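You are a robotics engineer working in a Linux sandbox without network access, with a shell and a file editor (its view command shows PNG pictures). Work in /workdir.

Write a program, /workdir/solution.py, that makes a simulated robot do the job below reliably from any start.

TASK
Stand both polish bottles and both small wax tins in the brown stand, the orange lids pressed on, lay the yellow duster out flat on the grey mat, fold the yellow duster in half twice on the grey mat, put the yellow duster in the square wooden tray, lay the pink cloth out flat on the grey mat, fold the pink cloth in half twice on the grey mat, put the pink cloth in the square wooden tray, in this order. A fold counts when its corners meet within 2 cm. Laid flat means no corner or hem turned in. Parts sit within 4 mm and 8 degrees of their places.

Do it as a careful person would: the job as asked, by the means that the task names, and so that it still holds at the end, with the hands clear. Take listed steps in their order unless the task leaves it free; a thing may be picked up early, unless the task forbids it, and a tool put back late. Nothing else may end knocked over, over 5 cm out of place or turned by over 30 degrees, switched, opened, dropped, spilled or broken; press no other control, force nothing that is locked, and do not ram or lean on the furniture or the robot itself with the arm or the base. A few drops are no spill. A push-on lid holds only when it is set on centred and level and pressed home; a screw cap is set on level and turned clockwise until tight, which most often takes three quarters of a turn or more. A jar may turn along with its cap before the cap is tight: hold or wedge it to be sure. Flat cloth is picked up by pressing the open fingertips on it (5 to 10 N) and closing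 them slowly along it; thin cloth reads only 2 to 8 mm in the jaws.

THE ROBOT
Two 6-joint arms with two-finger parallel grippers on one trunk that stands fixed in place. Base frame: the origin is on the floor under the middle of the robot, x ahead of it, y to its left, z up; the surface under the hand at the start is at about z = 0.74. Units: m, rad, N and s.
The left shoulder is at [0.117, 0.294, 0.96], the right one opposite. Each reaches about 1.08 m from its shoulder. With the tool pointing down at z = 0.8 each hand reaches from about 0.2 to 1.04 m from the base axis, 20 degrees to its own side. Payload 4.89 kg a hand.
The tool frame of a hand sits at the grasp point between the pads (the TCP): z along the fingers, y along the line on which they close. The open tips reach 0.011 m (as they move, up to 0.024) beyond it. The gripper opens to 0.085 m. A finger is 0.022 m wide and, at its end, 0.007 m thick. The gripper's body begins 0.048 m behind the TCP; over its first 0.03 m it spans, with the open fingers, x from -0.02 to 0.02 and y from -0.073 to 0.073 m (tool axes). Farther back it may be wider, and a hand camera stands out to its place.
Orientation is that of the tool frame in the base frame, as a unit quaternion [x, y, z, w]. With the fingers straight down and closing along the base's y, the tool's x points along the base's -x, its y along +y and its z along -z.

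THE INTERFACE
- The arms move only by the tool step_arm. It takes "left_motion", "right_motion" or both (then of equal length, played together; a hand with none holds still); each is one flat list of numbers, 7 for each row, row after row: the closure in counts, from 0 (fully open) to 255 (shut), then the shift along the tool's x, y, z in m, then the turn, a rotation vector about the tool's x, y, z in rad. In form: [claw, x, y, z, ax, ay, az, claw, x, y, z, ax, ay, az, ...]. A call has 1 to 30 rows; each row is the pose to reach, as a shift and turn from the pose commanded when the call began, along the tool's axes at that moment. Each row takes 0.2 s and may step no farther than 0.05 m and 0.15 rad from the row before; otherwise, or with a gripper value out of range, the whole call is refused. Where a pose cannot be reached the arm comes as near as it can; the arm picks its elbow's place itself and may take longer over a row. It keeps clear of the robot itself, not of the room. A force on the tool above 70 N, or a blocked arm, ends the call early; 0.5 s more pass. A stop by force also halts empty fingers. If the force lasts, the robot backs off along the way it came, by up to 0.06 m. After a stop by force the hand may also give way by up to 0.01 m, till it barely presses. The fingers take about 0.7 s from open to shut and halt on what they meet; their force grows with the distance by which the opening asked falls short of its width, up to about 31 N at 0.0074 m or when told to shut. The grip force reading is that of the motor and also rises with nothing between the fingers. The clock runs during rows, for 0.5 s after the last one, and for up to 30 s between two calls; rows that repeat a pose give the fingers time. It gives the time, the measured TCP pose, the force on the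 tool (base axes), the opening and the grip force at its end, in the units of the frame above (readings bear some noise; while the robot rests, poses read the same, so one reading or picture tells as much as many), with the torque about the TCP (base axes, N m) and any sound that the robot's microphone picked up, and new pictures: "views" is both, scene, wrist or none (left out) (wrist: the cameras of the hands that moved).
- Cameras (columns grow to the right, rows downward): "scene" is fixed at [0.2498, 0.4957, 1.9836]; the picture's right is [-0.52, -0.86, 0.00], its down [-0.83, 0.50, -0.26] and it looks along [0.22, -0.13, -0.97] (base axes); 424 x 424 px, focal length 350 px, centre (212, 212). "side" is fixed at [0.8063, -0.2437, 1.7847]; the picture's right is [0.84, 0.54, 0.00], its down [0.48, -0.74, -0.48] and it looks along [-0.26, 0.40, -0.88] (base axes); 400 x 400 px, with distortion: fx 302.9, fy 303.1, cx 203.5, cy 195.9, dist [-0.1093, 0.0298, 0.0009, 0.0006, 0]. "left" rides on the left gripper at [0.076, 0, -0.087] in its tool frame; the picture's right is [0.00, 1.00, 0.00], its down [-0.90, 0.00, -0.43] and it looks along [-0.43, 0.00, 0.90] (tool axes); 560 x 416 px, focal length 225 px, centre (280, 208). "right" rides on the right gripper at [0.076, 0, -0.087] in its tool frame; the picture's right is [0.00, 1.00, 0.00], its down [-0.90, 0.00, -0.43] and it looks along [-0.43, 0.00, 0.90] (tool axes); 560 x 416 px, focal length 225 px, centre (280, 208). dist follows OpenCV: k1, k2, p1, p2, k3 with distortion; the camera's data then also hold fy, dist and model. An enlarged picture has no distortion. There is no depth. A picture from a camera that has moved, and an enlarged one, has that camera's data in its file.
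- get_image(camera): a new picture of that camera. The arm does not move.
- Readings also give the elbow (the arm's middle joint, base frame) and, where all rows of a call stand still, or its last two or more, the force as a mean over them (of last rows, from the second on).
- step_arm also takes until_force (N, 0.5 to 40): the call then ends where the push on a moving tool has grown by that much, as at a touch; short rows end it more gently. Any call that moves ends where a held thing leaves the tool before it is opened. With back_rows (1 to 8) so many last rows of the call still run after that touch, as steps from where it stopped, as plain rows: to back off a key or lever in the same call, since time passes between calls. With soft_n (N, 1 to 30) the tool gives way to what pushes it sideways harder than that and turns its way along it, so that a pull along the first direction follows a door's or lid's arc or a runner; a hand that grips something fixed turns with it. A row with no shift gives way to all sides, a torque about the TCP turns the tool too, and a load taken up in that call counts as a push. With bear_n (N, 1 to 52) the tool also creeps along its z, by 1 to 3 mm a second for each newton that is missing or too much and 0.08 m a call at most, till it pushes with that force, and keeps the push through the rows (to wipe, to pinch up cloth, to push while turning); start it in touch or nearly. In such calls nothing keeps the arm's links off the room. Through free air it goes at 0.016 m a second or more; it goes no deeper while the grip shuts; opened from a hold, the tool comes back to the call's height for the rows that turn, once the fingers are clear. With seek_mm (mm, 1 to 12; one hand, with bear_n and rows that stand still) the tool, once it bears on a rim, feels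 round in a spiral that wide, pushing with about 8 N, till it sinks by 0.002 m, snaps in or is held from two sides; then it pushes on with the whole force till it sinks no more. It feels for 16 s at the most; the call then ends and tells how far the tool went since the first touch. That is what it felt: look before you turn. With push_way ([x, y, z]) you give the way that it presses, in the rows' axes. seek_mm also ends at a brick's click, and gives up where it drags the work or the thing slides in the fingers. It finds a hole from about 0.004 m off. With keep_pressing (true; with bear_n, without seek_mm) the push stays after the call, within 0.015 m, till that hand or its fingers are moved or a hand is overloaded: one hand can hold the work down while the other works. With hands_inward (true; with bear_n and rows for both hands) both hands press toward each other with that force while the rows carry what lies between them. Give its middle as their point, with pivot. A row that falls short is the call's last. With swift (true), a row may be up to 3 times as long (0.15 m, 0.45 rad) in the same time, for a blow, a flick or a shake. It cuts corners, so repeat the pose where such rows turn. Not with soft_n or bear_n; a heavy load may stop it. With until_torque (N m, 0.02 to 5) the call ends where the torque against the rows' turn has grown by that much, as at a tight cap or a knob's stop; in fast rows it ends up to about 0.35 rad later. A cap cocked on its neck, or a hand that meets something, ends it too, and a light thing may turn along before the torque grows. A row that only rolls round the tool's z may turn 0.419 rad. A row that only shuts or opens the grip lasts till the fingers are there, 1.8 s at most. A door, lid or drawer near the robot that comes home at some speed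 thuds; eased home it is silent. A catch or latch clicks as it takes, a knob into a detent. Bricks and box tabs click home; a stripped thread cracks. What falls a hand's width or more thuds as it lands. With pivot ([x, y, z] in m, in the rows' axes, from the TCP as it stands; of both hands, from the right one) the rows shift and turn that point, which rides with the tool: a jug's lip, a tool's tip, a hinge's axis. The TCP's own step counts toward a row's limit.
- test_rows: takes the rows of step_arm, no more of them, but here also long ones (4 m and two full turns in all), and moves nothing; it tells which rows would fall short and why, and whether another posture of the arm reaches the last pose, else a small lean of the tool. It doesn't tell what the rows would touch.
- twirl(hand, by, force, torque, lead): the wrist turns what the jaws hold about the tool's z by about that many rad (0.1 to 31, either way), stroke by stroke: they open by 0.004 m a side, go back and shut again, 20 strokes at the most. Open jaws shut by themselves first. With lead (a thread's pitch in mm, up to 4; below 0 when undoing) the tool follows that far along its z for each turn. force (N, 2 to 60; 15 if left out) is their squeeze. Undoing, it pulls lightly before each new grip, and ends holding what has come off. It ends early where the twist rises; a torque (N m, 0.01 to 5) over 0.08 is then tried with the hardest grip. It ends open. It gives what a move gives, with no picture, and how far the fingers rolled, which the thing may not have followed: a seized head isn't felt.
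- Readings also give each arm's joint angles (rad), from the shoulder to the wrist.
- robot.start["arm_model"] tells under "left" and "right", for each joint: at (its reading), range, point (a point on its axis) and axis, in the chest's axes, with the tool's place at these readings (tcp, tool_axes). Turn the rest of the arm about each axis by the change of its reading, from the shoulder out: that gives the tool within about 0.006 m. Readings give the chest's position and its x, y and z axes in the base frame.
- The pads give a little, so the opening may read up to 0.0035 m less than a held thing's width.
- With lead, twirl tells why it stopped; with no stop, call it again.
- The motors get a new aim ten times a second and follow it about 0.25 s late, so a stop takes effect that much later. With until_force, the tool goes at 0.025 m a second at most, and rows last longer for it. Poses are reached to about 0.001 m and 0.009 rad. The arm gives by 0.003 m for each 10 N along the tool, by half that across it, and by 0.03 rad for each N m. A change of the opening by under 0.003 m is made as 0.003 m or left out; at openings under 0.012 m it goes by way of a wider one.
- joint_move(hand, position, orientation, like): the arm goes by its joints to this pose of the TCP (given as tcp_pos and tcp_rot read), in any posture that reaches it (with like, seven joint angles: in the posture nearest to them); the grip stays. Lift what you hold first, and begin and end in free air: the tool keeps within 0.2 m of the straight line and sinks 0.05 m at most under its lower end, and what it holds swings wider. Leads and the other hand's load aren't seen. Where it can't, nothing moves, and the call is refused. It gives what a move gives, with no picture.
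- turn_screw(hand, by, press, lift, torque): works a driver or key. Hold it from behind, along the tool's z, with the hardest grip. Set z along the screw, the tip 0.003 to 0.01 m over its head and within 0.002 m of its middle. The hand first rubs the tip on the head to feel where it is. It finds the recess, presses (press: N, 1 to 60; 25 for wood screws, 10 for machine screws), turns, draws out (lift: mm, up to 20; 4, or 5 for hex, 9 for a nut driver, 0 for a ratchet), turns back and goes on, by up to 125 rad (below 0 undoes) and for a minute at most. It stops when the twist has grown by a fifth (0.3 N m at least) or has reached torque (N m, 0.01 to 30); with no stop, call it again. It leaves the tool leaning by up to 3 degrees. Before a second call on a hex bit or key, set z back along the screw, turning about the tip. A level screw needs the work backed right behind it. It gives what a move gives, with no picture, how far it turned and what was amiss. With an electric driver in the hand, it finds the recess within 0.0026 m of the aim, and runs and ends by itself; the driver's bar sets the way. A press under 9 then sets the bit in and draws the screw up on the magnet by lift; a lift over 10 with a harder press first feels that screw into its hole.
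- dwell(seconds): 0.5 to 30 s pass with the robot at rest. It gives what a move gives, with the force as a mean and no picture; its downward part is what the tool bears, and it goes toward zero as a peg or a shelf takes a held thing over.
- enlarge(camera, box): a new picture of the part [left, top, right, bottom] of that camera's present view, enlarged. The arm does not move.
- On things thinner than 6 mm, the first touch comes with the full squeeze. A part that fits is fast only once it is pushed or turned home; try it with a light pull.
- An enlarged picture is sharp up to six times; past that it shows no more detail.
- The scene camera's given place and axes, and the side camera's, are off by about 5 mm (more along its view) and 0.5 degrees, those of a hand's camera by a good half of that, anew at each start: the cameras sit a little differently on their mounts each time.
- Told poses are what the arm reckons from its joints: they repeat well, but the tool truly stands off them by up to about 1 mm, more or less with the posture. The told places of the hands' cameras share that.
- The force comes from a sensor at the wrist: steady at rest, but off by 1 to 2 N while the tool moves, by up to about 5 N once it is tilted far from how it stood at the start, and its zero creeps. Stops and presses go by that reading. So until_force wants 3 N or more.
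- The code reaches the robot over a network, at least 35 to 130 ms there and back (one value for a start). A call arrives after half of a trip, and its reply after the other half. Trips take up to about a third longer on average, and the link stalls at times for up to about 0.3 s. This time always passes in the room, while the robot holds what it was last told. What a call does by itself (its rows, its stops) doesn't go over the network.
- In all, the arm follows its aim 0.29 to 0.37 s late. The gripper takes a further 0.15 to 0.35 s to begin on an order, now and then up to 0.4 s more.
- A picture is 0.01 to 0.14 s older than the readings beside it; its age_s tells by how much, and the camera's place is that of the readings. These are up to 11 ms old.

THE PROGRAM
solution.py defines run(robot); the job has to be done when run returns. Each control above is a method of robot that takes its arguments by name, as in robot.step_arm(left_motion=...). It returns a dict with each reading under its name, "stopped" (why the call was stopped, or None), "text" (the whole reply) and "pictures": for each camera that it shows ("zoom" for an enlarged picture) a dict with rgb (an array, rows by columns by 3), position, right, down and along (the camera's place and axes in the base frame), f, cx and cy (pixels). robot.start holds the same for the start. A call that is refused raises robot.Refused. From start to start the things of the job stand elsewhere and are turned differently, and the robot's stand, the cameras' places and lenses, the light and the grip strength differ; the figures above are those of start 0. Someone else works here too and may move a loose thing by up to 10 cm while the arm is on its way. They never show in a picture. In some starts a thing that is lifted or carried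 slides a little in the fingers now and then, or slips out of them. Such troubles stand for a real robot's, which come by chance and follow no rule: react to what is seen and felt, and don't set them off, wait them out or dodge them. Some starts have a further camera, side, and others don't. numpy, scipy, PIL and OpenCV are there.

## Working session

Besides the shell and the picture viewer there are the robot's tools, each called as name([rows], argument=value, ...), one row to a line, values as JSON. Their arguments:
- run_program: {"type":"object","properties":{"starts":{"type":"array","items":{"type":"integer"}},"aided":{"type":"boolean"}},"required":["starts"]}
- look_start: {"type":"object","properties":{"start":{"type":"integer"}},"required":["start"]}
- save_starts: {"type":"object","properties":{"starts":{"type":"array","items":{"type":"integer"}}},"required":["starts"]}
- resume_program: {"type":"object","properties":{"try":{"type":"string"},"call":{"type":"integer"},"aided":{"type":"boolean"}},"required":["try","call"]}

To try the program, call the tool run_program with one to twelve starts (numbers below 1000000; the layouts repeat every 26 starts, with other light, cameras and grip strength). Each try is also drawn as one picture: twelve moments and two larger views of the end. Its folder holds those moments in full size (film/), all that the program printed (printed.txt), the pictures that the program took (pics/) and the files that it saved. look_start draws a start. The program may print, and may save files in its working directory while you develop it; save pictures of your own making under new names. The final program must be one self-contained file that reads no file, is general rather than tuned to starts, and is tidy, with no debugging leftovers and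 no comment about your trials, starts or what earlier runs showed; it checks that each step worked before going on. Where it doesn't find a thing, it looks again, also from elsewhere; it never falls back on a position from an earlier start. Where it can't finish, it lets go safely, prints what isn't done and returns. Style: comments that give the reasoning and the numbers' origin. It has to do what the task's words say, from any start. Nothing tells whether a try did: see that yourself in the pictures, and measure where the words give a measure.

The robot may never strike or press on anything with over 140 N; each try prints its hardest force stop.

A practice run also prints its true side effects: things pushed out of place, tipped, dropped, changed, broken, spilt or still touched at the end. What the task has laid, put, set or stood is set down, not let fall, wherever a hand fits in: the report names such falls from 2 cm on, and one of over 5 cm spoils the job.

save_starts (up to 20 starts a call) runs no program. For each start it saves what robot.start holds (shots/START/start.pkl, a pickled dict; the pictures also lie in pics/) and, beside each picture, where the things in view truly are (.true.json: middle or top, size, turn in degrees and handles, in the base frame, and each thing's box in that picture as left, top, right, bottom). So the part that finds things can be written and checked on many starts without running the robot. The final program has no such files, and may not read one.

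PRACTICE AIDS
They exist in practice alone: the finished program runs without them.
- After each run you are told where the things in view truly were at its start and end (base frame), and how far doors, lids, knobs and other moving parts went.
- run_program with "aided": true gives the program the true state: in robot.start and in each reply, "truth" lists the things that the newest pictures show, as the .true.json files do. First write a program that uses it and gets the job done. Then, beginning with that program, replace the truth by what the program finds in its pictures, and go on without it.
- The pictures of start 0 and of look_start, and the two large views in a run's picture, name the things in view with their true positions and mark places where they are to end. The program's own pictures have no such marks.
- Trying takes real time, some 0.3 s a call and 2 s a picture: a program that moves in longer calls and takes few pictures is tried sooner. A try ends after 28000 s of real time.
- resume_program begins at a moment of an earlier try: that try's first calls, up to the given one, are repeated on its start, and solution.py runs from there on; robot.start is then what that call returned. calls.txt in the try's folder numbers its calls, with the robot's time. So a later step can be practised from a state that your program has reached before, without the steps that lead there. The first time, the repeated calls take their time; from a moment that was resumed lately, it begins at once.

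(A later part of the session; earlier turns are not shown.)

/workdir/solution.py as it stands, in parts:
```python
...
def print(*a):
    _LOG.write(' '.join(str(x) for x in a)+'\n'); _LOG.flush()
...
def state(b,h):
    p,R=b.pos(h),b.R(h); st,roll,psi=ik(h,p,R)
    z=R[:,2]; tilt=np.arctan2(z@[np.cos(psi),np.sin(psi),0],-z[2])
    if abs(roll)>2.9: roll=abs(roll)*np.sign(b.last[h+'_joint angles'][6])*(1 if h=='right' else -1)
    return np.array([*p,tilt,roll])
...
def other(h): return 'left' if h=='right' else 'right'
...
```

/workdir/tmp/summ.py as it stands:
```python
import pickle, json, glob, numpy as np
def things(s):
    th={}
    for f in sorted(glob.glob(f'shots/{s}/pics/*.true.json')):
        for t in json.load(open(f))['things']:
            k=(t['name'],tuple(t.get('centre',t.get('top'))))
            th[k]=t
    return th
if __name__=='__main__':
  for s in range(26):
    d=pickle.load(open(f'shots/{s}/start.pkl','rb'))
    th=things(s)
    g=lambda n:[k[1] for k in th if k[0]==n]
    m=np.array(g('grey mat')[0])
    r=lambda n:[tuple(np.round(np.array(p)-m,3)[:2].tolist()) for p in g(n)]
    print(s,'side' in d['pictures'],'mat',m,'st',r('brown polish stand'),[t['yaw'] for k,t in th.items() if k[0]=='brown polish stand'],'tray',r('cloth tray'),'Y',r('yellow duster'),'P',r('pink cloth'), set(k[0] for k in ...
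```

View /workdir/tmp/m.png

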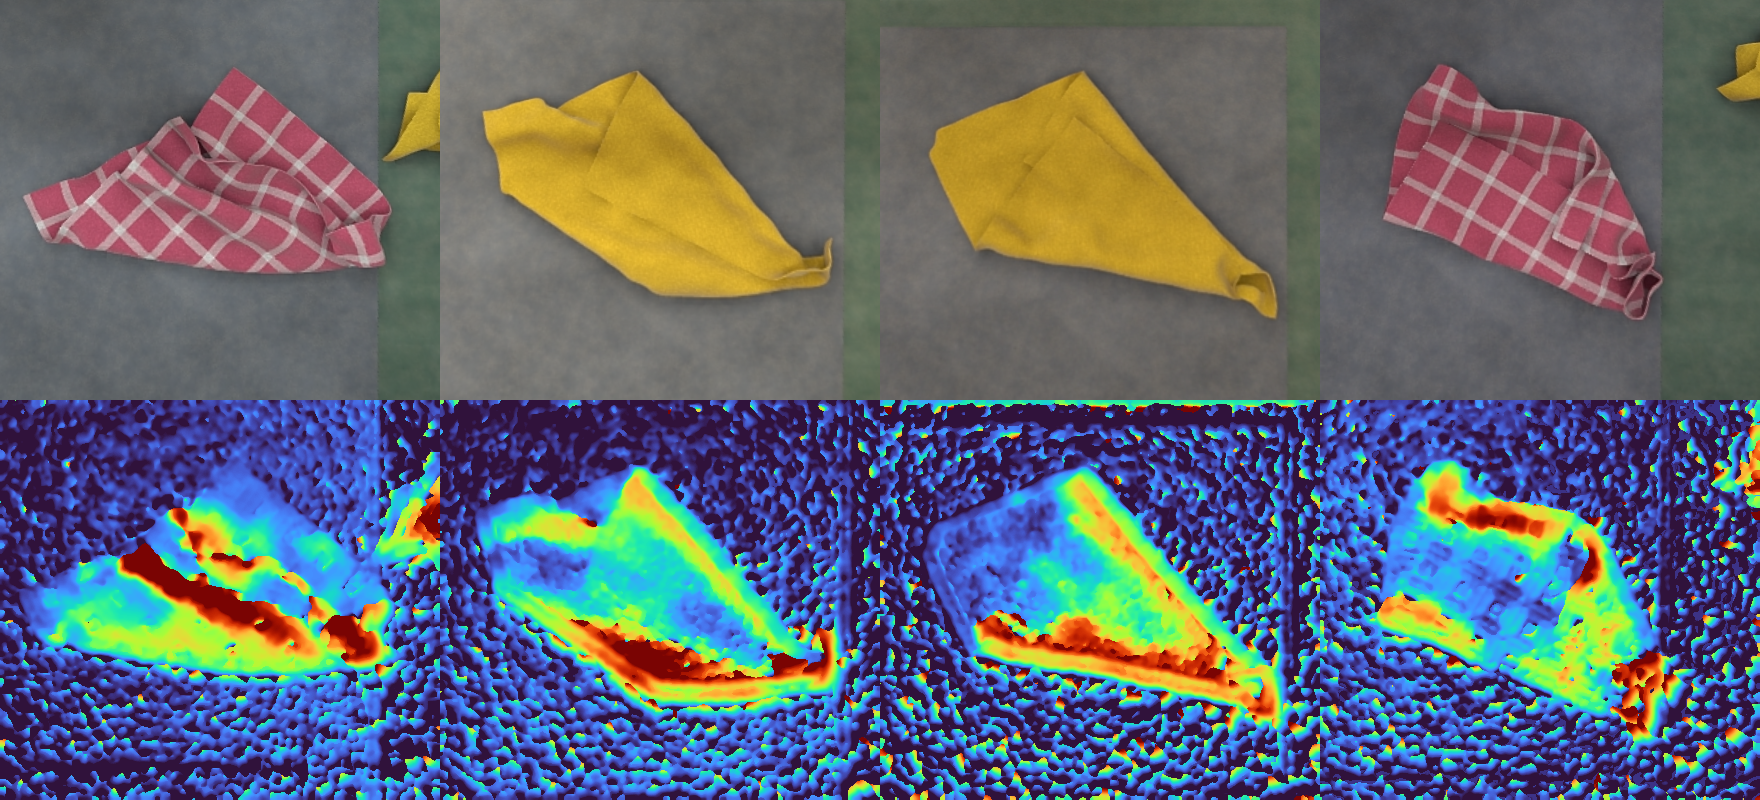

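```bash
cd /workdir
cat > src/00_head.py <<'E'
"""Polish stand and cloth folding for a two-armed robot.

The job: stand two bottles and two tins in the stand and press the lids on; then, for each of two
cloths, lay it flat on the mat, fold it twice and put it in the tray.

Everything is measured with the hand cameras, which are first calibrated on the mat's grain. Each
step is a loop of look, act and look again, so a slip or a moved thing only costs another round.
Lengths are in m, angles in rad, forces in N, all in the base frame unless said otherwise.
"""
import itertools
import pickle  # dev
import time  # dev
from dataclasses import dataclass

import cv2
import numpy as np
from scipy.optimize import least_squares
from scipy.spatial.transform import Rotation

np.set_printoptions(precision=4, suppress=True, linewidth=200)  # dev
_LOG = open('log.txt', 'w')  # dev
_T0 = time.time()  # dev
def note(*a): _LOG.write(' '.join(str(x) for x in a) + '\n'); _LOG.flush()  # dev

LEFT, RIGHT = 'left', 'right'
HANDS = (LEFT, RIGHT)
SIDE = {LEFT: 1, RIGHT: -1}

# The bench, which stands square to the robot. Its place is found anew at each start.
TABLE_Z = 0.740
MAT_Z = TABLE_Z + 0.002
MAT_HALF = np.array([0.275, 0.25])
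WALLS = np.array([0.335, 0.595])    # back and left wall, from the middle of the mat

JAW = 0.085                         # full opening


class Trouble(Exception):
    """A move or a step did not go as planned; the caller looks again and decides."""


def unit(v):
    return np.asarray(v, float) / (np.linalg.norm(v) + 1e-12)


def way(angle):
    """The level unit vector at this angle from the x axis."""
    return np.array([np.cos(angle), np.sin(angle)])


def bearing(v):
    return np.arctan2(v[1], v[0])


def across(v):
    """v turned a quarter turn to the left."""
    return np.array([-v[1], v[0]])


def wrap(angle, period=2 * np.pi):
    return (angle + period / 2) % period - period / 2


def dist(a, b):
    return float(np.linalg.norm(np.asarray(a) - np.asarray(b)))

E
cat > src/10_arms.py <<'E'

# ---------------------------------------------------------------------------------------------
# Arm geometry
#
# A pose is six numbers: x, y, z, yaw, lean_x, lean_y. The tool points down, is turned by yaw and
# then leaned so that the fingers point along the lean vector by its length in rad. At yaw 0 the
# jaws close along y and the camera is on the robot's side. Straight blends of such poses never
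# wind the wrist past its stop, as blends of quaternions might.
# ---------------------------------------------------------------------------------------------
DOWN = np.diag([-1.0, 1.0, -1.0])
# Link lengths, read off robot.start["arm_model"].
SHOULDER = {hand: np.array([0.06, 0.42 * SIDE[hand], 0.96]) for hand in HANDS}
UPPER_ARM, FOREARM, INSET, WRIST, TOOL = 0.425, 0.392, 0.134, 0.0997, 0.2422
SPAN = (0.23, 0.803)    # shoulder to wrist: clear of the shoulder, and 2 % short of a straight arm
ROLL_LIMIT = 2.95       # the last joint stops at 3.05
# Balls (x, y, z, radius; tool axes) that cover fingers, knuckles, body, camera, cable box, wrist.
TOOL_BALLS = np.array([[0, 0, -0.01, 0.022], [0, 0.025, -0.055, 0.03], [0, -0.025, -0.055, 0.03],
                       [0, 0, -0.10, 0.043], [0.085, 0, -0.11, 0.035], [-0.05, 0, -0.11, 0.033],
                       [0, 0, -0.15, 0.045], [0, 0, -0.20, 0.045], [0, 0, -0.242, 0.05],
                       [0, 0, -0.275, 0.045]])


def pose(xy, z, yaw=0.0, lean=(0.0, 0.0)):
    return np.array([xy[0], xy[1], z, yaw, lean[0], lean[1]], float)


def raised(q, by):
    return q + np.array([0, 0, by, 0, 0, 0])


def at_height(q, z):
    return raised(q, z - q[2])


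def frames(poses):
    """The tool's axes (as columns) for each pose."""
    q = np.atleast_2d(poses)
    zero = np.zeros(len(q))
    lean = Rotation.from_rotvec(np.column_stack([q[:, 5], -q[:, 4], zero]))
    return (lean * Rotation.from_rotvec(np.column_stack([zero, zero, q[:, 3]]))).as_matrix() @ DOWN


def heading(hand, xy):
    """Bearing of the arm's plane when its wrist is over xy; the wrist sits INSET off that plane."""
    d = np.asarray(xy)[..., :2] - SHOULDER[hand][:2]
    inset = np.arcsin(np.minimum(1, INSET / np.linalg.norm(d, axis=-1)))
    return np.arctan2(d[..., 1], d[..., 0]) + SIDE[hand] * inset


class Posture:
    """Elbow-up inverse kinematics for a list of poses, with the arm as a chain of balls."""

    def __init__(self, hand, poses):
        q = np.atleast_2d(poses)
        axes = frames(q)
        wrist = q[:, :3] - TOOL * axes[:, :, 2]
        psi = heading(hand, wrist)
        ahead = np.column_stack([np.cos(psi), np.sin(psi), 0 * psi])
        normal = np.column_stack([-np.sin(psi), np.cos(psi), 0 * psi])
        outward = SIDE[hand] * normal
        link = np.cross(axes[:, :, 2], normal)
        link /= np.linalg.norm(link, axis=1, keepdims=True)
        knuckle = wrist - WRIST * link
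        reach = knuckle + INSET * outward - SHOULDER[hand]
        self.span = np.linalg.norm(reach, axis=1)
        roll = np.arctan2(np.sum(np.cross(axes[:, :, 0], link) * axes[:, :, 2], axis=1),
                          -np.sum(link * axes[:, :, 0], axis=1))
        rough = psi - q[:, 3]
        self.roll = rough + wrap(roll - rough)

        bend = (UPPER_ARM ** 2 + self.span ** 2 - FOREARM ** 2) / (2 * UPPER_ARM * self.span)
        rise = np.arctan2(reach[:, 2], np.sum(reach * ahead, axis=1)) + np.arccos(np.clip(bend, -1, 1))
        upper = UPPER_ARM * (np.cos(rise)[:, None] * ahead + np.sin(rise)[:, None] * [0, 0, 1])
        elbow = SHOULDER[hand] + upper
        balls = [(q[:, :3] + axes @ b[:3], b[3]) for b in TOOL_BALLS]
        balls += [(wrist - t * link, 0.047) for t in (0.05, 0.1, 0.125)]
        balls += [(knuckle + t * outward, 0.047) for t in (0.06, 0.12, 0.16)]
        balls += [(elbow + t * (reach - upper), 0.047) for t in (0.17, 0.33, 0.5, 0.67, 0.83)]
        balls += [(elbow - t * outward, 0.068) for t in (0.0, 0.08, 0.15)]
        balls += [(elbow - INSET * outward - t * upper, 0.062) for t in (0.2, 0.4, 0.6, 0.8, 1.0)]
        self.centres = np.stack([b[0] for b in balls], axis=1)
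        self.radii = np.array([b[1] for b in balls])

    def in_reach(self):
        return (self.span > SPAN[0]) & (self.span < SPAN[1]) & (np.abs(self.roll) < ROLL_LIMIT)

    def room(self, corner):
        """Clearance to the two walls that meet at corner and, fingers aside, to the bench."""
        walls = corner - self.centres[:, :, :2] - self.radii[:, None]
        bench = self.centres[:, 3:, 2] - self.radii[3:] - TABLE_Z
        return np.minimum(walls.min(axis=(1, 2)), bench.min(axis=1))

    def gap_to(self, other):
        """Clearance to the other arm, pose by pose (either may hold a single pose)."""
        d = np.linalg.norm(self.centres[:, :, None] - other.centres[:, None], axis=-1)
        return (d - self.radii[:, None] - other.radii).min(axis=(1, 2))


def within_reach(hand, poses):
    """The poses, each leaned along the arm by the least angle that brings it into reach."""
    q = np.array(np.atleast_2d(poses), float)
    psi = heading(hand, q)
    ahead = np.column_stack([np.cos(psi), np.sin(psi)])
    for _ in range(45):
        span = Posture(hand, q).span
        step = 0.02 * ((span > SPAN[1] - 0.003).astype(float) - (span < SPAN[0] + 0.003))
        if not step.any():
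            break
        q[:, 4:6] += step[:, None] * ahead
    return q if np.ndim(poses) == 2 else q[0]


def blend(paths, step=0.045):
    """Fills in waypoints, for all hands alike, till each step is short enough for one row."""
    paths = {hand: np.array(path, float) for hand, path in paths.items()}
    dense = {hand: [] for hand in paths}
    for i in range(1, len(next(iter(paths.values())))):
        count = 1
        for path in paths.values():
            d = path[i] - path[i - 1]
            turn = abs(d[3]) + np.hypot(d[4], d[5])
            count = max(count, int(np.ceil(max(np.linalg.norm(d[:3]) / step, turn / 0.14))))
        for hand, path in paths.items():
            dense[hand] += list(np.linspace(path[i - 1], path[i], count + 1)[1:])
    return {hand: np.array(rows) for hand, rows in dense.items()}

E
cat > src/20_camera.py <<'E'

# ---------------------------------------------------------------------------------------------
# Pictures
# ---------------------------------------------------------------------------------------------
class View:
    """A picture with its camera. mount corrects a hand camera: turn and shift in its own axes."""

    def __init__(self, picture, mount=None):
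        self.picture = picture
        self.rgb = picture['rgb']
        self.on_hand = mount is not None
        self.axes = np.array([picture['right'], picture['down'], picture['along']], float)
        self.place = np.array(picture['position'], float)
        if self.on_hand:
            self.place = self.place + mount[3:] @ self.axes
            self.axes = Rotation.from_rotvec(mount[:3]).as_matrix() @ self.axes
        # The told centre counts from the picture's edge, array indices from a pixel's middle.
        self.lens = np.array([[picture['f'], 0, picture['cx'] - 0.5],
                              [0, picture.get('fy', picture['f']), picture['cy'] - 0.5], [0, 0, 1]])

    def pixel(self, points):
        h = (np.asarray(points) - self.place) @ (self.lens @ self.axes).T
        return h[..., :2] / h[..., 2:]

    def ray(self, pixels):
        pixels = np.asarray(pixels, float)
        h = np.concatenate([pixels, np.ones(pixels.shape[:-1] + (1,))], axis=-1)
        return h @ np.linalg.inv(self.lens @ self.axes).T

    def ground(self, pixels, z):
        """Where the pixels' rays meet the level z (x and y only)."""
        d = self.ray(pixels)
        return self.place[:2] + d[..., :2] * (z - self.place[2]) / d[..., 2:]

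    def free(self):
        """1 where the hand's own open fingers cannot be in the picture."""
        v, u = np.indices(self.rgb.shape[:2])
        x = np.abs(u - self.lens[0, 2]) / self.lens[0, 0]
        y = (v - self.lens[1, 2]) / self.lens[1, 1]
        free = (y < 0.13) | ((x < 0.26) & (y < 0.62)) | ((x > 0.64) & (y < 0.40))
        return (free | (not self.on_hand)).astype(np.float32)

    def chroma(self, grey=(100, 100, 100)):
        """log(R/G), log(B/G) and log(G), each against the given grey: free of cast and exposure."""
        log = np.log((cv2.GaussianBlur(self.rgb.astype(np.float32), (0, 0), 0.7) + 2)
                     / (np.asarray(grey, np.float32) + 2))
        return log[..., 0] - log[..., 1], log[..., 2] - log[..., 1], log[..., 1]

    def grain(self, coarse=3.0):
        """Fine texture at even contrast, with shadows and shading taken out."""
        g = cv2.GaussianBlur(np.log(self.rgb.astype(np.float32).sum(axis=2) + 10), (0, 0), 0.7)
        g -= cv2.GaussianBlur(g, (0, 0), coarse)
        return g / np.sqrt(cv2.GaussianBlur(g * g, (0, 0), coarse) + 1e-5)


class Grid:
    """A map of part of the bench: columns run along x, rows along y."""

    def __init__(self, centre, half, cell):
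        self.cell = cell
        self.origin = np.asarray(centre)[:2] - half
        self.size = tuple(int(n) for n in np.ceil(2 * np.broadcast_to(half, 2) / cell))

    def xy(self, cells):
        return self.origin + self.cell * np.asarray(cells, float)

    def cells(self, xy):
        return (np.asarray(xy) - self.origin) / self.cell

    def points(self):
        return self.xy(np.dstack(np.meshgrid(np.arange(self.size[0]), np.arange(self.size[1]))))

    def draw(self, view, image, z):
        """The view's image as it would lie on the level z, or on a map of heights."""
        if np.ndim(z):
            pixels = view.pixel(np.dstack([self.points(), z])).astype(np.float32)
            return cv2.remap(image, pixels, None, cv2.INTER_LINEAR)
        plane = np.column_stack([[self.cell, 0, 0], [0, self.cell, 0], [*self.origin, z] - view.place])
        return cv2.warpPerspective(image, view.lens @ view.axes @ plane, self.size,
                                   flags=cv2.INTER_LINEAR | cv2.WARP_INVERSE_MAP)

    def read(self, image, xy):
        cells = np.clip(np.round(self.cells(xy)).astype(int), 0, np.array(self.size) - 1)
        return image[cells[..., 1], cells[..., 0]]


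def peak_shift(before, top, after):
    """Where a parabola through three samples peaks, in steps from the middle one."""
    return np.clip(0.5 * (before - after) / np.minimum(before - 2 * top + after, -1e-9), -1, 1)


def find_mat(views):
    """The mat's middle: where a band inside its rim is grey and a band outside is bench green."""
    grid = Grid((0.7, 0.15), np.array([0.7, 0.9]), 0.004)
    inner, band = np.round(MAT_HALF / grid.cell).astype(int), 6
    weight, green = 0, 0
    for view in views:
        red, blue, _ = view.chroma()
        index = np.where(np.abs(red - blue) < 0.3, -(red + blue) / 2, 0)
        seen = grid.draw(view, view.free(), MAT_Z)
        green += seen * grid.draw(view, np.clip(index, 0, 0.15).astype(np.float32), MAT_Z)
        weight += seen
    green = green / np.maximum(weight, 1)

    def box(grow):
        return cv2.boxFilter(green, -1, tuple(int(n) for n in 2 * (inner + grow) + 1), normalize=False,
                             borderType=cv2.BORDER_CONSTANT)

    score = (box(band) - 2 * box(0) + box(-band)) / (4 * band * inner.sum())
    _, best, _, cell = cv2.minMaxLoc(score)
    note('mat', grid.xy(cell), best)  # dev
    # A clean rim scores 0.12; a single green edge elsewhere scores a quarter of that.
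    return grid.xy(cell) if best > 0.045 else None


def fit_mount(pictures, mat):
    """The camera's true seat on the hand, from patches of the mat's grain seen in several views.

    Returns the mount and what is left of the mismatch, or None if too few patches were matched.
    """
    grid = Grid(mat, MAT_HALF - 0.012, 0.0012)
    views = [View(p, np.zeros(6)) for p in pictures]
    maps = [grid.draw(v, v.grain(6.0), MAT_Z) for v in views]
    half, search = 18, 14
    kernel = np.ones((2 * (half + search) + 1,) * 2, np.uint8)
    seen = []
    for view in views:
        red, blue, _ = view.chroma(np.median(grid.draw(view, view.rgb, MAT_Z)[
            grid.draw(view, view.free(), MAT_Z) > 0.5], axis=0))
        bare = view.free() * (np.hypot(red, blue) < 0.15)
        seen.append(cv2.erode(grid.draw(view, bare, MAT_Z), kernel, borderValue=0) > 0.3)
    matches = []
    for a, b in itertools.combinations(range(len(views)), 2):
        here, there = [], []
        for row, col in np.argwhere((seen[a] & seen[b])[::24, ::24]) * 24:
            far = half + search
            fit = cv2.matchTemplate(maps[b][row - far:row + far + 1, col - far:col + far + 1],
                                    maps[a][row - half:row + half + 1, col - half:col + half + 1],
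                                    cv2.TM_CCOEFF_NORMED)
            _, best, _, (u, v) = cv2.minMaxLoc(fit)
            if best > 0.35 and 0 < u < 2 * search and 0 < v < 2 * search:
                here.append((col, row, 0))
                there.append((col + u - search + peak_shift(*fit[v, u - 1:u + 2]),
                              row + v - search + peak_shift(*fit[v - 1:v + 2, u]), 0))
        if here:
            ends = [np.array(cells) * grid.cell + [*grid.origin, MAT_Z] for cells in (here, there)]
            matches.append((a, views[a].pixel(ends[0]), b, views[b].pixel(ends[1])))
    if sum(len(m[1]) for m in matches) < 60:
        return None
    spread = np.array([0.005] * 3 + [0.003, 0.003, 0.005])    # the told doubt in the mount

    def mismatch(x):
        seats = [View(p, x * spread) for p in pictures]
        return np.concatenate([(seats[a].ground(here, MAT_Z) - seats[b].ground(there, MAT_Z)).ravel()
                               for a, here, b, there in matches])

    x = least_squares(lambda x: np.r_[mismatch(x) / 0.0005, x], np.zeros(6), loss='soft_l1').x
    note('mount', x * spread * 1000, sum(len(m[1]) for m in matches), np.median(np.abs(mismatch(0 * x))), np.median(np.abs(mismatch(x))))  # dev
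    return x * spread, float(np.median(np.abs(mismatch(x))))

E
cat > src/30_rig.py <<'E'

# ---------------------------------------------------------------------------------------------
# The robot: moves, looks and what it has learnt about its cameras and the bench
# ---------------------------------------------------------------------------------------------
TRAVEL_Z = 0.93     # the fingertips clear the bottles in the stand (0.84) by 6 cm


class Rig:
    def __init__(self, robot):
        self.robot = robot
        self.state = robot.start
        self.opening = {hand: JAW for hand in HANDS}
        self.mount = {hand: np.zeros(6) for hand in HANDS}
        self.grey = {}      # the mat's colour as each hand's camera sees it
        self.mat = None
        self.corner = np.array([np.inf, np.inf])    # where the two walls meet

    # ----- readings

    def axes(self, hand):
        return Rotation.from_quat(self.state[hand + '_tcp_rot']).as_matrix()

    def pose(self, hand):
        axes, place = self.axes(hand), np.array(self.state[hand + '_tcp_pos'])
        lean = unit(axes[:2, 2]) * np.arccos(np.clip(-axes[2, 2], -1, 1))
        level = Rotation.from_rotvec([-lean[1], lean[0], 0]).apply(axes[:, 0])
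        # The last joint's reading settles which whole turn the yaw is in.
        rough = heading(hand, place) + SIDE[hand] * self.state[hand + '_joint angles'][6]
        return pose(place, place[2], rough + wrap(bearing(-level) - rough), lean)

    def gap(self, hand):
        return self.state[hand + '_finger_gap']

    def force(self, hand):
        return np.array(self.state.get(hand + '_mean force', self.state[hand + '_wrist_force']))

    # ----- moving

    def clearance(self, paths):
        """The least room to walls, bench and other arm along dense paths; below 0 if out of reach."""
        arms = {hand: Posture(hand, paths.get(hand, self.pose(hand))) for hand in HANDS}
        if not all(arms[hand].in_reach().all() for hand in paths):
            return -1.0
        return min([arms[LEFT].gap_to(arms[RIGHT]).min()]
                   + [arms[hand].room(self.corner).min() for hand in paths])

    def move(self, paths, gap=None, step=0.045, hold=0, **options):
        """Takes each hand through its waypoints and returns why it stopped, if asked to stop.

        A waypoint is a pose, or a pose with the opening as a seventh number. gap is an opening to
        go to on the way to the first waypoint, hold a number of rows to stand still at the end.
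        """
        full = {}
        for hand, path in paths.items():
            full[hand] = [np.r_[self.pose(hand), self.opening[hand]]]
            for q in np.atleast_2d(path) if np.ndim(path[0]) == 0 else path:
                opening = q[6] if len(q) > 6 else full[hand][-1][6] if gap is None else gap
                full[hand].append(np.r_[q[:6], opening])
            full[hand] += full[hand][-1:] * hold
        rows = blend(full, step)
        while len(next(iter(rows.values()))):
            ends = {hand: rows[hand][:30][-1] for hand in rows}
            motions = {hand + '_motion': self._rows(hand, rows[hand][:30]) for hand in rows}
            try:
                self.state = self.robot.step_arm(**motions, **options)
            except self.robot.Refused as refusal:
                raise Trouble(str(refusal)) from refusal
            ex = [l for l in self.state['text'].split('\n') if not l.startswith(('time', 'left_', 'right_', 'chest', 'left joints', 'right joints', 'pictures')) and 'changed by as much' not in l]  # dev
            if ex: note('  !!', self.state['time'], ex)  # dev
            self.opening.update({hand: ends[hand][6] for hand in rows})
            stopped = self.state['stopped']
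            if stopped and 'as much as was asked' in stopped:
                return stopped
            if stopped:
                raise Trouble(stopped)
            free = not {'bear_n', 'soft_n'} & set(options)
            if free and any(dist(self.pose(hand)[:3], ends[hand][:3]) > 0.012 for hand in rows):
                raise Trouble('a hand fell short of its pose')
            rest = {hand: [np.r_[self.pose(hand), self.opening[hand]], *rows[hand][30:]] for hand in rows}
            rows = blend(rest, 0.049)
        return None

    def _rows(self, hand, poses):
        """Poses as step_arm rows: shifts and turns from the present pose, in the tool's axes."""
        axes = self.axes(hand)
        shift = (poses[:, :3] - self.state[hand + '_tcp_pos']) @ axes
        turn = Rotation.from_matrix(axes.T @ frames(poses)).as_rotvec()
        closure = np.clip(255 * (1 - poses[:, 6] / JAW), 0, 255)
        return np.column_stack([closure, shift, turn]).ravel().tolist()

    def set_gap(self, hands, gap, **options):
        return self.move({hand: self.pose(hand) for hand in hands}, gap, **options)

    def route(self, goals, floor=TRAVEL_Z):
        """Dense paths to the goals that rise to floor first and come down from it last."""
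        paths = {}
        for hand, goal in goals.items():
            here = self.pose(hand)
            far = dist(here[:2], goal[:2]) > 0.02 or abs(here[3] - goal[3]) > 0.2
            low = floor if far else 0
            paths[hand] = [here, at_height(here, max(here[2], low)), at_height(goal, max(goal[2], low)), goal]
        dense = blend(paths)
        moving = np.any([np.abs(np.diff(np.vstack([paths[hand][0], dense[hand]]), axis=0)).max(axis=1) > 1e-6
                         for hand in goals], axis=0)
        moving[-1] = True
        return {hand: within_reach(hand, dense[hand][moving]) for hand in goals}

    def travel(self, goals, gap=None, floor=TRAVEL_Z, hold=0):
        """Free moves to the goals: together if there is room, else in turn, by way of the parks."""
        paths = self.route(goals, floor)
        if self.clearance(paths) < 0.005:
            for hand in (RIGHT, LEFT):
                away = self.route({hand: self.park(hand)})
                if self.clearance(away) > -0.02:
                    self.move(away, step=0.049)
                paths = self.route(goals, floor)
                if self.clearance(paths) >= 0.005:
                    break
            else:
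                for hand in goals:
                    paths = self.route({hand: goals[hand]}, floor)
                    if self.clearance(paths) < 0:
                        raise Trouble('no clear way for the %s hand' % hand)
                    self.move(paths, gap, 0.049, hold)
                return
        self.move(paths, gap, 0.049, hold)

    def park(self, hand):
        """A pose high up at the hand's own side of the mat, out of the other's way."""
        xy = np.array([0.5, 0.42 * SIDE[hand]]) if self.mat is None else np.array(
            [min(self.mat[0] - 0.05, 0.62), self.mat[1] + (0.36 if hand == LEFT else -0.45)])
        return within_reach(hand, pose(xy, 1.05, heading(hand, xy)))

    # ----- looking

    def look(self, hand, box=None):
        """A picture from a hand's camera, enlarged to the pixel box if one is given."""
        if box is None:
            reply = self.robot.get_image(camera=hand)
        else:
            reply = self.robot.enlarge(camera=hand, box=[int(round(n)) for n in box])
        self.truth = reply.get('truth')  # dev
        return View(reply['pictures'][hand if box is None else 'zoom'], self.mount[hand])

    def look_at(self, hand, centre, half, z=MAT_Z):
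        """An enlarged picture of the square round centre, from where the hand stands."""
        axes = self.axes(hand)
        camera = axes @ CAMERA_AXES.T
        local = np.array([[centre[0] + dx, centre[1] + dy, z] for dx in (-half, half) for dy in (-half, half)])
        local = (local - self.state[hand + '_tcp_pos'] - axes @ CAMERA_AT) @ camera
        told = self.robot.start['pictures'][hand] if 'pictures' in self.robot.start else self.look(hand).picture
        pixels = told['f'] * local[:, :2] / np.maximum(local[:, 2:], 0.02) + [told['cx'], told['cy']]
        size = np.array(told['rgb'].shape[1::-1])
        low = np.clip(pixels.min(axis=0), 0, size - 60)
        return self.look(hand, [*low, *np.clip(pixels.max(axis=0), low + 60, size)])

    def vantage(self, hand, centre, height, yaw=0.0, offset=(0, 0)):
        """The pose that puts the camera this high over centre, which it sees above the fingers."""
        q = pose(centre, MAT_Z + height - 0.087, yaw)
        for _ in range(4):
            axes = frames(q)[0]
            sight = axes @ CLEAR_SIGHT
            camera = np.r_[centre + np.asarray(offset), MAT_Z] + sight * height / sight[2]
            goal = np.r_[camera - axes @ CAMERA_AT, q[3:]]
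            reached = within_reach(hand, goal)
            q = np.r_[goal[:4], (goal[4:] + reached[4:]) / 2]
        return reached

    # ----- getting to know the place

    def survey(self):
        """Finds the mat, calibrates both hand cameras on it and takes its grey as their white."""
        start = self.robot.start['pictures']
        views = [View(start[name], self.mount.get(name)) for name in ('scene', *HANDS) if name in start]
        self.mat = find_mat(views)
        for hand in HANDS:
            if self.mat is None:
                self.travel({hand: raised(self.pose(hand), 0.12)}, JAW, hold=1)
                views.append(self.look(hand))
                self.mat = find_mat(views)
        if self.mat is None:
            raise Trouble('the mat was not found')
        self.corner = self.mat + WALLS
        for hand in HANDS:
            self.travel({h: self.park(h) for h in HANDS if h != hand})
            views = self.calibrate(hand)
            if hand == LEFT:
                self.travel({LEFT: self.vantage(LEFT, self.mat - [0.05, 0], 0.5)}, hold=1)
                closer = find_mat([self.look(LEFT)] + views)
                if closer is not None and dist(closer, self.mat) < 0.04:
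                    self.mat, self.corner = closer, closer + WALLS

    def calibrate(self, hand):
        # The part of the mat nearest to the arm, but not so near that the arm is cramped.
        spot = np.clip(SHOULDER[hand][:2] + [0.5, 0], self.mat - MAT_HALF + 0.13, self.mat + MAT_HALF - 0.13)
        psi = heading(hand, spot)
        # Turns reveal the camera's offset, shifts its roll and height, two heights its tilt.
        stations = [(0.30, -1.2, (0, 0)), (0.20, -0.5, (0, 0.03)), (0.20, 0.5, (0, -0.03)),
                    (0.30, 1.2, (0, 0)), (0.32, 0, (-0.05, 0.07)), (0.32, 0, (-0.05, -0.07))]
        pictures = []
        for _ in range(2):
            for height, turn, offset in stations:
                goal = self.vantage(hand, spot, height, psi + turn, offset)
                if self.clearance({hand: goal}) > 0.01:
                    self.travel({hand: goal}, JAW, floor=0.85, hold=2)
                    pictures.append(self.look(hand).picture)
            fit = fit_mount(pictures, self.mat)
            if fit is not None and fit[1] < 0.0006:
                self.mount[hand] = fit[0]
                break
            spot = spot + 0.05 * unit(self.mat - spot)
        pickle.dump((pictures, self.mat), open('cal_%s.pkl' % hand, 'wb'))  # dev
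        views = [View(p, self.mount[hand]) for p in pictures]
        patch = Grid(spot, 0.06, 0.004)
        self.grey[hand] = np.median([patch.draw(v, v.rgb, MAT_Z) for v in views], axis=(0, 1, 2))
        return views

E
python3 - <<'E'
import re
p='/workdir/src/20_camera.py'
s=open(p).read()
s=s.replace('''class View:
''','''CAMERA_AT = np.array([0.076, 0, -0.087])                                # in the tool's axes
CAMERA_AXES = np.array([[0, 1, 0], [-0.903, 0, -0.43], [-0.43, 0, 0.903]])  # right, down, along
CLEAR_SIGHT = np.array([-0.14, 0, 0.99])    # meets the bench midway in the view above the fingers


class View:
''',1)
open(p,'w').write(s)
E
cat > build.sh <<'E'
#!/bin/bash
# ./build.sh exp/x.py : dev build with that main;  ./build.sh dev : real main with logs;  ./build.sh final
cd /workdir
case "$1" in
 final) cat src/*.py | grep -v '# dev$' | python3 -c "
import sys,re
s=sys.stdin.read(); s=re.sub(r'\n{4,}','\n\n\n',s); print(s.rstrip())" > solution.py ;;
 dev) cat src/*.py > solution.py ;;
 *) cat src/*.py "$@" > solution.py ;;
esac
python3 -m py_compile solution.py && cp solution.py tmp/sol.py
E
chmod +x build.sh; ./build.sh dev; cat > tmp/t1.py <<'E'
import sys,os; sys.path.insert(0,'/workdir/tmp'); os.chdir('/workdir')
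from summ import things
os.chdir('tmp'); from sol import *; import sol; os.chdir('..')
sol.note=lambda *a: print(*a,end=' ')
for s in range(26):
    d=pickle.load(open(f'shots/{s}/start.pkl','rb')); m=np.array([k[1] for k in things(s) if k[0]=='grey mat'][0])
    class R: start=d
    rig=Rig(R)
    views=[View(d['pictures'][n],rig.mount.get(n)) for n in ('scene',*HANDS)]
    f=find_mat(views); P=Posture(LEFT,rig.pose(LEFT)); Q=Posture(RIGHT,rig.pose(RIGHT))
    print(s,None if f is None else f-m[:2], round(P.roll[0]+d['left_joint angles'][6],3), round(Q.roll[0]-d['right_joint angles'][6],3), round(dist(P.centres[0,22],d['left_elbow']),3))
E
python3 tmp/t1.py
```

```text
mat [0.612 0.402] 0.09956324919489504 0 [ 0.007 -0.003] -0.001 0.0 0.074
mat [0.756 0.218] 0.0998414211904123 1 [0.001 0.013] -0.0 0.001 0.073
mat [0.552 0.506] 0.11197388627146947 2 [-0.003  0.001] 0.0 0.0 0.073
mat [0.604 0.354] 0.1069019696184697 3 [-0.001 -0.001] -0.0 0.0 0.073
mat [0.856 0.01 ] 0.11539168030251074 4 [0.001 0.005] -0.001 0.0 0.072
mat [0.648 0.406] 0.10500351223933485 5 [-0.007  0.001] 0.0 -0.002 0.073
mat [0.708 0.406] 0.10982839569790673 6 [0.003 0.001] 0.0 -0.0 0.073
mat [0.648 0.006] 0.11628756147001232 7 [-0.007  0.001] -0.001 0.001 0.073
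mat [0.66  0.458] 0.10709389839463561 8 [0.005 0.003] -0.002 0.001 0.073
mat [0.656 0.41 ] 0.12151623985542899 9 [0.001 0.005] -0.001 -0.001 0.073
mat [0.552 0.454] 0.11388938845568941 10 [-0.003 -0.001] -0.001 -0.0 0.073
mat [0.56  0.406] 0.1183998554414162 11 [0.005 0.001] 0.001 0.001 0.073
mat [0.56  0.402] 0.10513093089329377 12 [ 0.005 -0.003] 0.0 -0.0 0.073
mat [0.852 0.01 ] 0.10034868856726105 13 [-0.003  0.005] -0.001 0.001 0.073
mat [0.604 0.35 ] 0.10901034211991094 14 [-0.001 -0.005] -0.001 0.001 0.073
mat [0.86  0.002] 0.11697488644044211 15 [ 0.005 -0.003] -0.0 0.001 0.073
mat [0.552 0.45 ] 0.10218207284087746 16 [-0.003 -0.005] -0.001 0.001 0.073
mat [0.556 0.41 ] 0.10547538932043178 17 [0.001 0.005] -0.0 0.0 0.073
mat [0.708 0.354] 0.10796018411184995 18 [ 0.003 -0.001] 0.001 0.0 0.073
mat [0.516 0.358] 0.10259244884850112 19 [0.011 0.003] -0.001 -0.001 0.073
mat [0.612 0.454] 0.11576131767292362 20 [ 0.007 -0.001] 0.0 0.001 0.073
mat [0.556 0.402] 0.11399885958994314 21 [ 0.001 -0.003] -0.0 0.0 0.073
mat [0.656 0.454] 0.11114733941075759 22 [ 0.001 -0.001] 0.001 0.0 0.073
mat [0.704 0.058] 0.11569441001833851 23 [-0.001  0.003] -0.0 0.001 0.073
mat [0.56  0.458] 0.10844055447566298 24 [0.005 0.003] -0.002 -0.0 0.073
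mat [0.556 0.502] 0.10522243509462469 25 [ 0.001 -0.003] 0.001 -0.0 0.073
```

```bash
cd /workdir && ls -la . src tmp exp runs | head -100 && cat build.sh
```

```text
.:
total 76
drwxr-xr-x 10 agent agent  4096 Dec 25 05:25 .
drwxr-xr-x 22 root  root   4096 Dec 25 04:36 ..
drwxr-xr-x  2 agent agent  4096 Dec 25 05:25 __pycache__
-rwxr-xr-x  1 agent agent   444 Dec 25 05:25 build.sh
drwxr-xr-x  2 agent agent  4096 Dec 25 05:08 exp
drwxr-xr-x  2 agent agent  4096 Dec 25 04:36 pics
drwxr-xr-x 20 agent agent  4096 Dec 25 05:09 runs
drwxr-xr-x 28 agent agent  4096 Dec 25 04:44 shots
-rw-r--r--  1 agent agent 27575 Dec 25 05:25 solution.py
drwxr-xr-x  2 agent agent  4096 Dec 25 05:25 src
drwxr-xr-x  3 agent agent  4096 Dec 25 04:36 start0
drwxr-xr-x  2 agent agent  4096 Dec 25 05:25 tmp

exp:
total 36
drwxr-xr-x  2 agent agent 4096 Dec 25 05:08 .
drwxr-xr-x 10 agent agent 4096 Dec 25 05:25 ..
-rw-r--r--  1 agent agent 8289 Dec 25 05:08 base.py
-rw-r--r--  1 agent agent 1474 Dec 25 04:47 e1.py
-rw-r--r--  1 agent agent 1310 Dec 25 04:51 e2.py
-rw-r--r--  1 agent agent 1867 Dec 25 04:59 e3.py
-rw-r--r--  1 agent agent 2564 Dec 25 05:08 e4.py

runs:
total 80
drwxr-xr-x 20 agent agent 4096 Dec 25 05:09 .
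drwxr-xr-x 10 agent agent 4096 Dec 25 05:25 ..
drwxr-xr-x  3 agent agent 4096 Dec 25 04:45 003_start4
drwxr-xr-x  4 agent agent 4096 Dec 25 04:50 004_start0
drwxr-xr-x  4 agent agent 4096 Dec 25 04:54 005_start0
drwxr-xr-x  4 agent agent 4096 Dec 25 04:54 005_start11
drwxr-xr-x  4 agent agent 4096 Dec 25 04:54 005_start12
drwxr-xr-x  4 agent agent 4096 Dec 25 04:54 005_start17
drwxr-xr-x  4 agent agent 4096 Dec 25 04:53 005_start3
drwxr-xr-x  4 agent agent 4096 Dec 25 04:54 005_start9
drwxr-xr-x  4 agent agent 4096 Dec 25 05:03 006_start0
drwxr-xr-x  4 agent agent 4096 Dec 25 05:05 006_start12
drwxr-xr-x  4 agent agent 4096 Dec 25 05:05 006_start18
drwxr-xr-x  4 agent agent 4096 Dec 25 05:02 006_start23
drwxr-xr-x  4 agent agent 4096 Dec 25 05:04 006_start3
drwxr-xr-x  4 agent agent 4096 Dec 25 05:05 006_start7
drwxr-xr-x  4 agent agent 4096 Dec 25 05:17 007_start0
drwxr-xr-x  4 agent agent 4096 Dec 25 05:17 007_start1
drwxr-xr-x  4 agent agent 4096 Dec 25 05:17 007_start18
drwxr-xr-x  4 agent agent 4096 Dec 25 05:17 007_start7

src:
total 40
drwxr-xr-x  2 agent agent  4096 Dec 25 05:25 .
drwxr-xr-x 10 agent agent  4096 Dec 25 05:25 ..
-rw-r--r--  1 agent agent  1967 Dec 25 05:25 00_head.py
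-rw-r--r--  1 agent agent  6135 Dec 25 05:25 10_arms.py
-rw-r--r--  1 agent agent  8187 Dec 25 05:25 20_camera.py
-rw-r--r--  1 agent agent 11286 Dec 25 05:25 30_rig.py

tmp:
total 2004
drwxr-xr-x  2 agent agent    4096 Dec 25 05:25 .
drwxr-xr-x 10 agent agent    4096 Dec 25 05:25 ..
-rw-r--r--  1 agent agent     906 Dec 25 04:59 col.py
-rw-r--r--  1 agent agent       0 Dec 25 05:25 log.txt
-rw-r--r--  1 agent agent 1977870 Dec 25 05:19 m.png
-rw-r--r--  1 agent agent     256 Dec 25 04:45 m2.py
-rw-r--r--  1 agent agent     502 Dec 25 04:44 mont.py
-rw-r--r--  1 agent agent     498 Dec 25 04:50 mv.py
-rw-r--r--  1 agent agent   27575 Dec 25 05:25 sol.py
-rw-r--r--  1 agent agent    1733 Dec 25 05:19 st.py
-rw-r--r--  1 agent agent     971 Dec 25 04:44 summ.py
-rw-r--r--  1 agent agent     718 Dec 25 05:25 t1.py
-rw-r--r--  1 agent agent     585 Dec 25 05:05 v3.py
-rw-r--r--  1 agent agent    1235 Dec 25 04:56 walls.py
#!/bin/bash
# ./build.sh exp/x.py : dev build with that main;  ./build.sh dev : real main with logs;  ./build.sh final
cd /workdir
case "$1" in
 final) cat src/*.py | grep -v '# dev$' | python3 -c "
import sys,re
s=sys.stdin.read(); s=re.sub(r'\n{4,}','\n\n\n',s); print(s.rstrip())" > solution.py ;;
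 dev) cat src/*.py > solution.py ;;
 *) cat src/*.py "$@" > solution.py ;;
esac
python3 -m py_compile solution.py && cp solution.py tmp/sol.py
```

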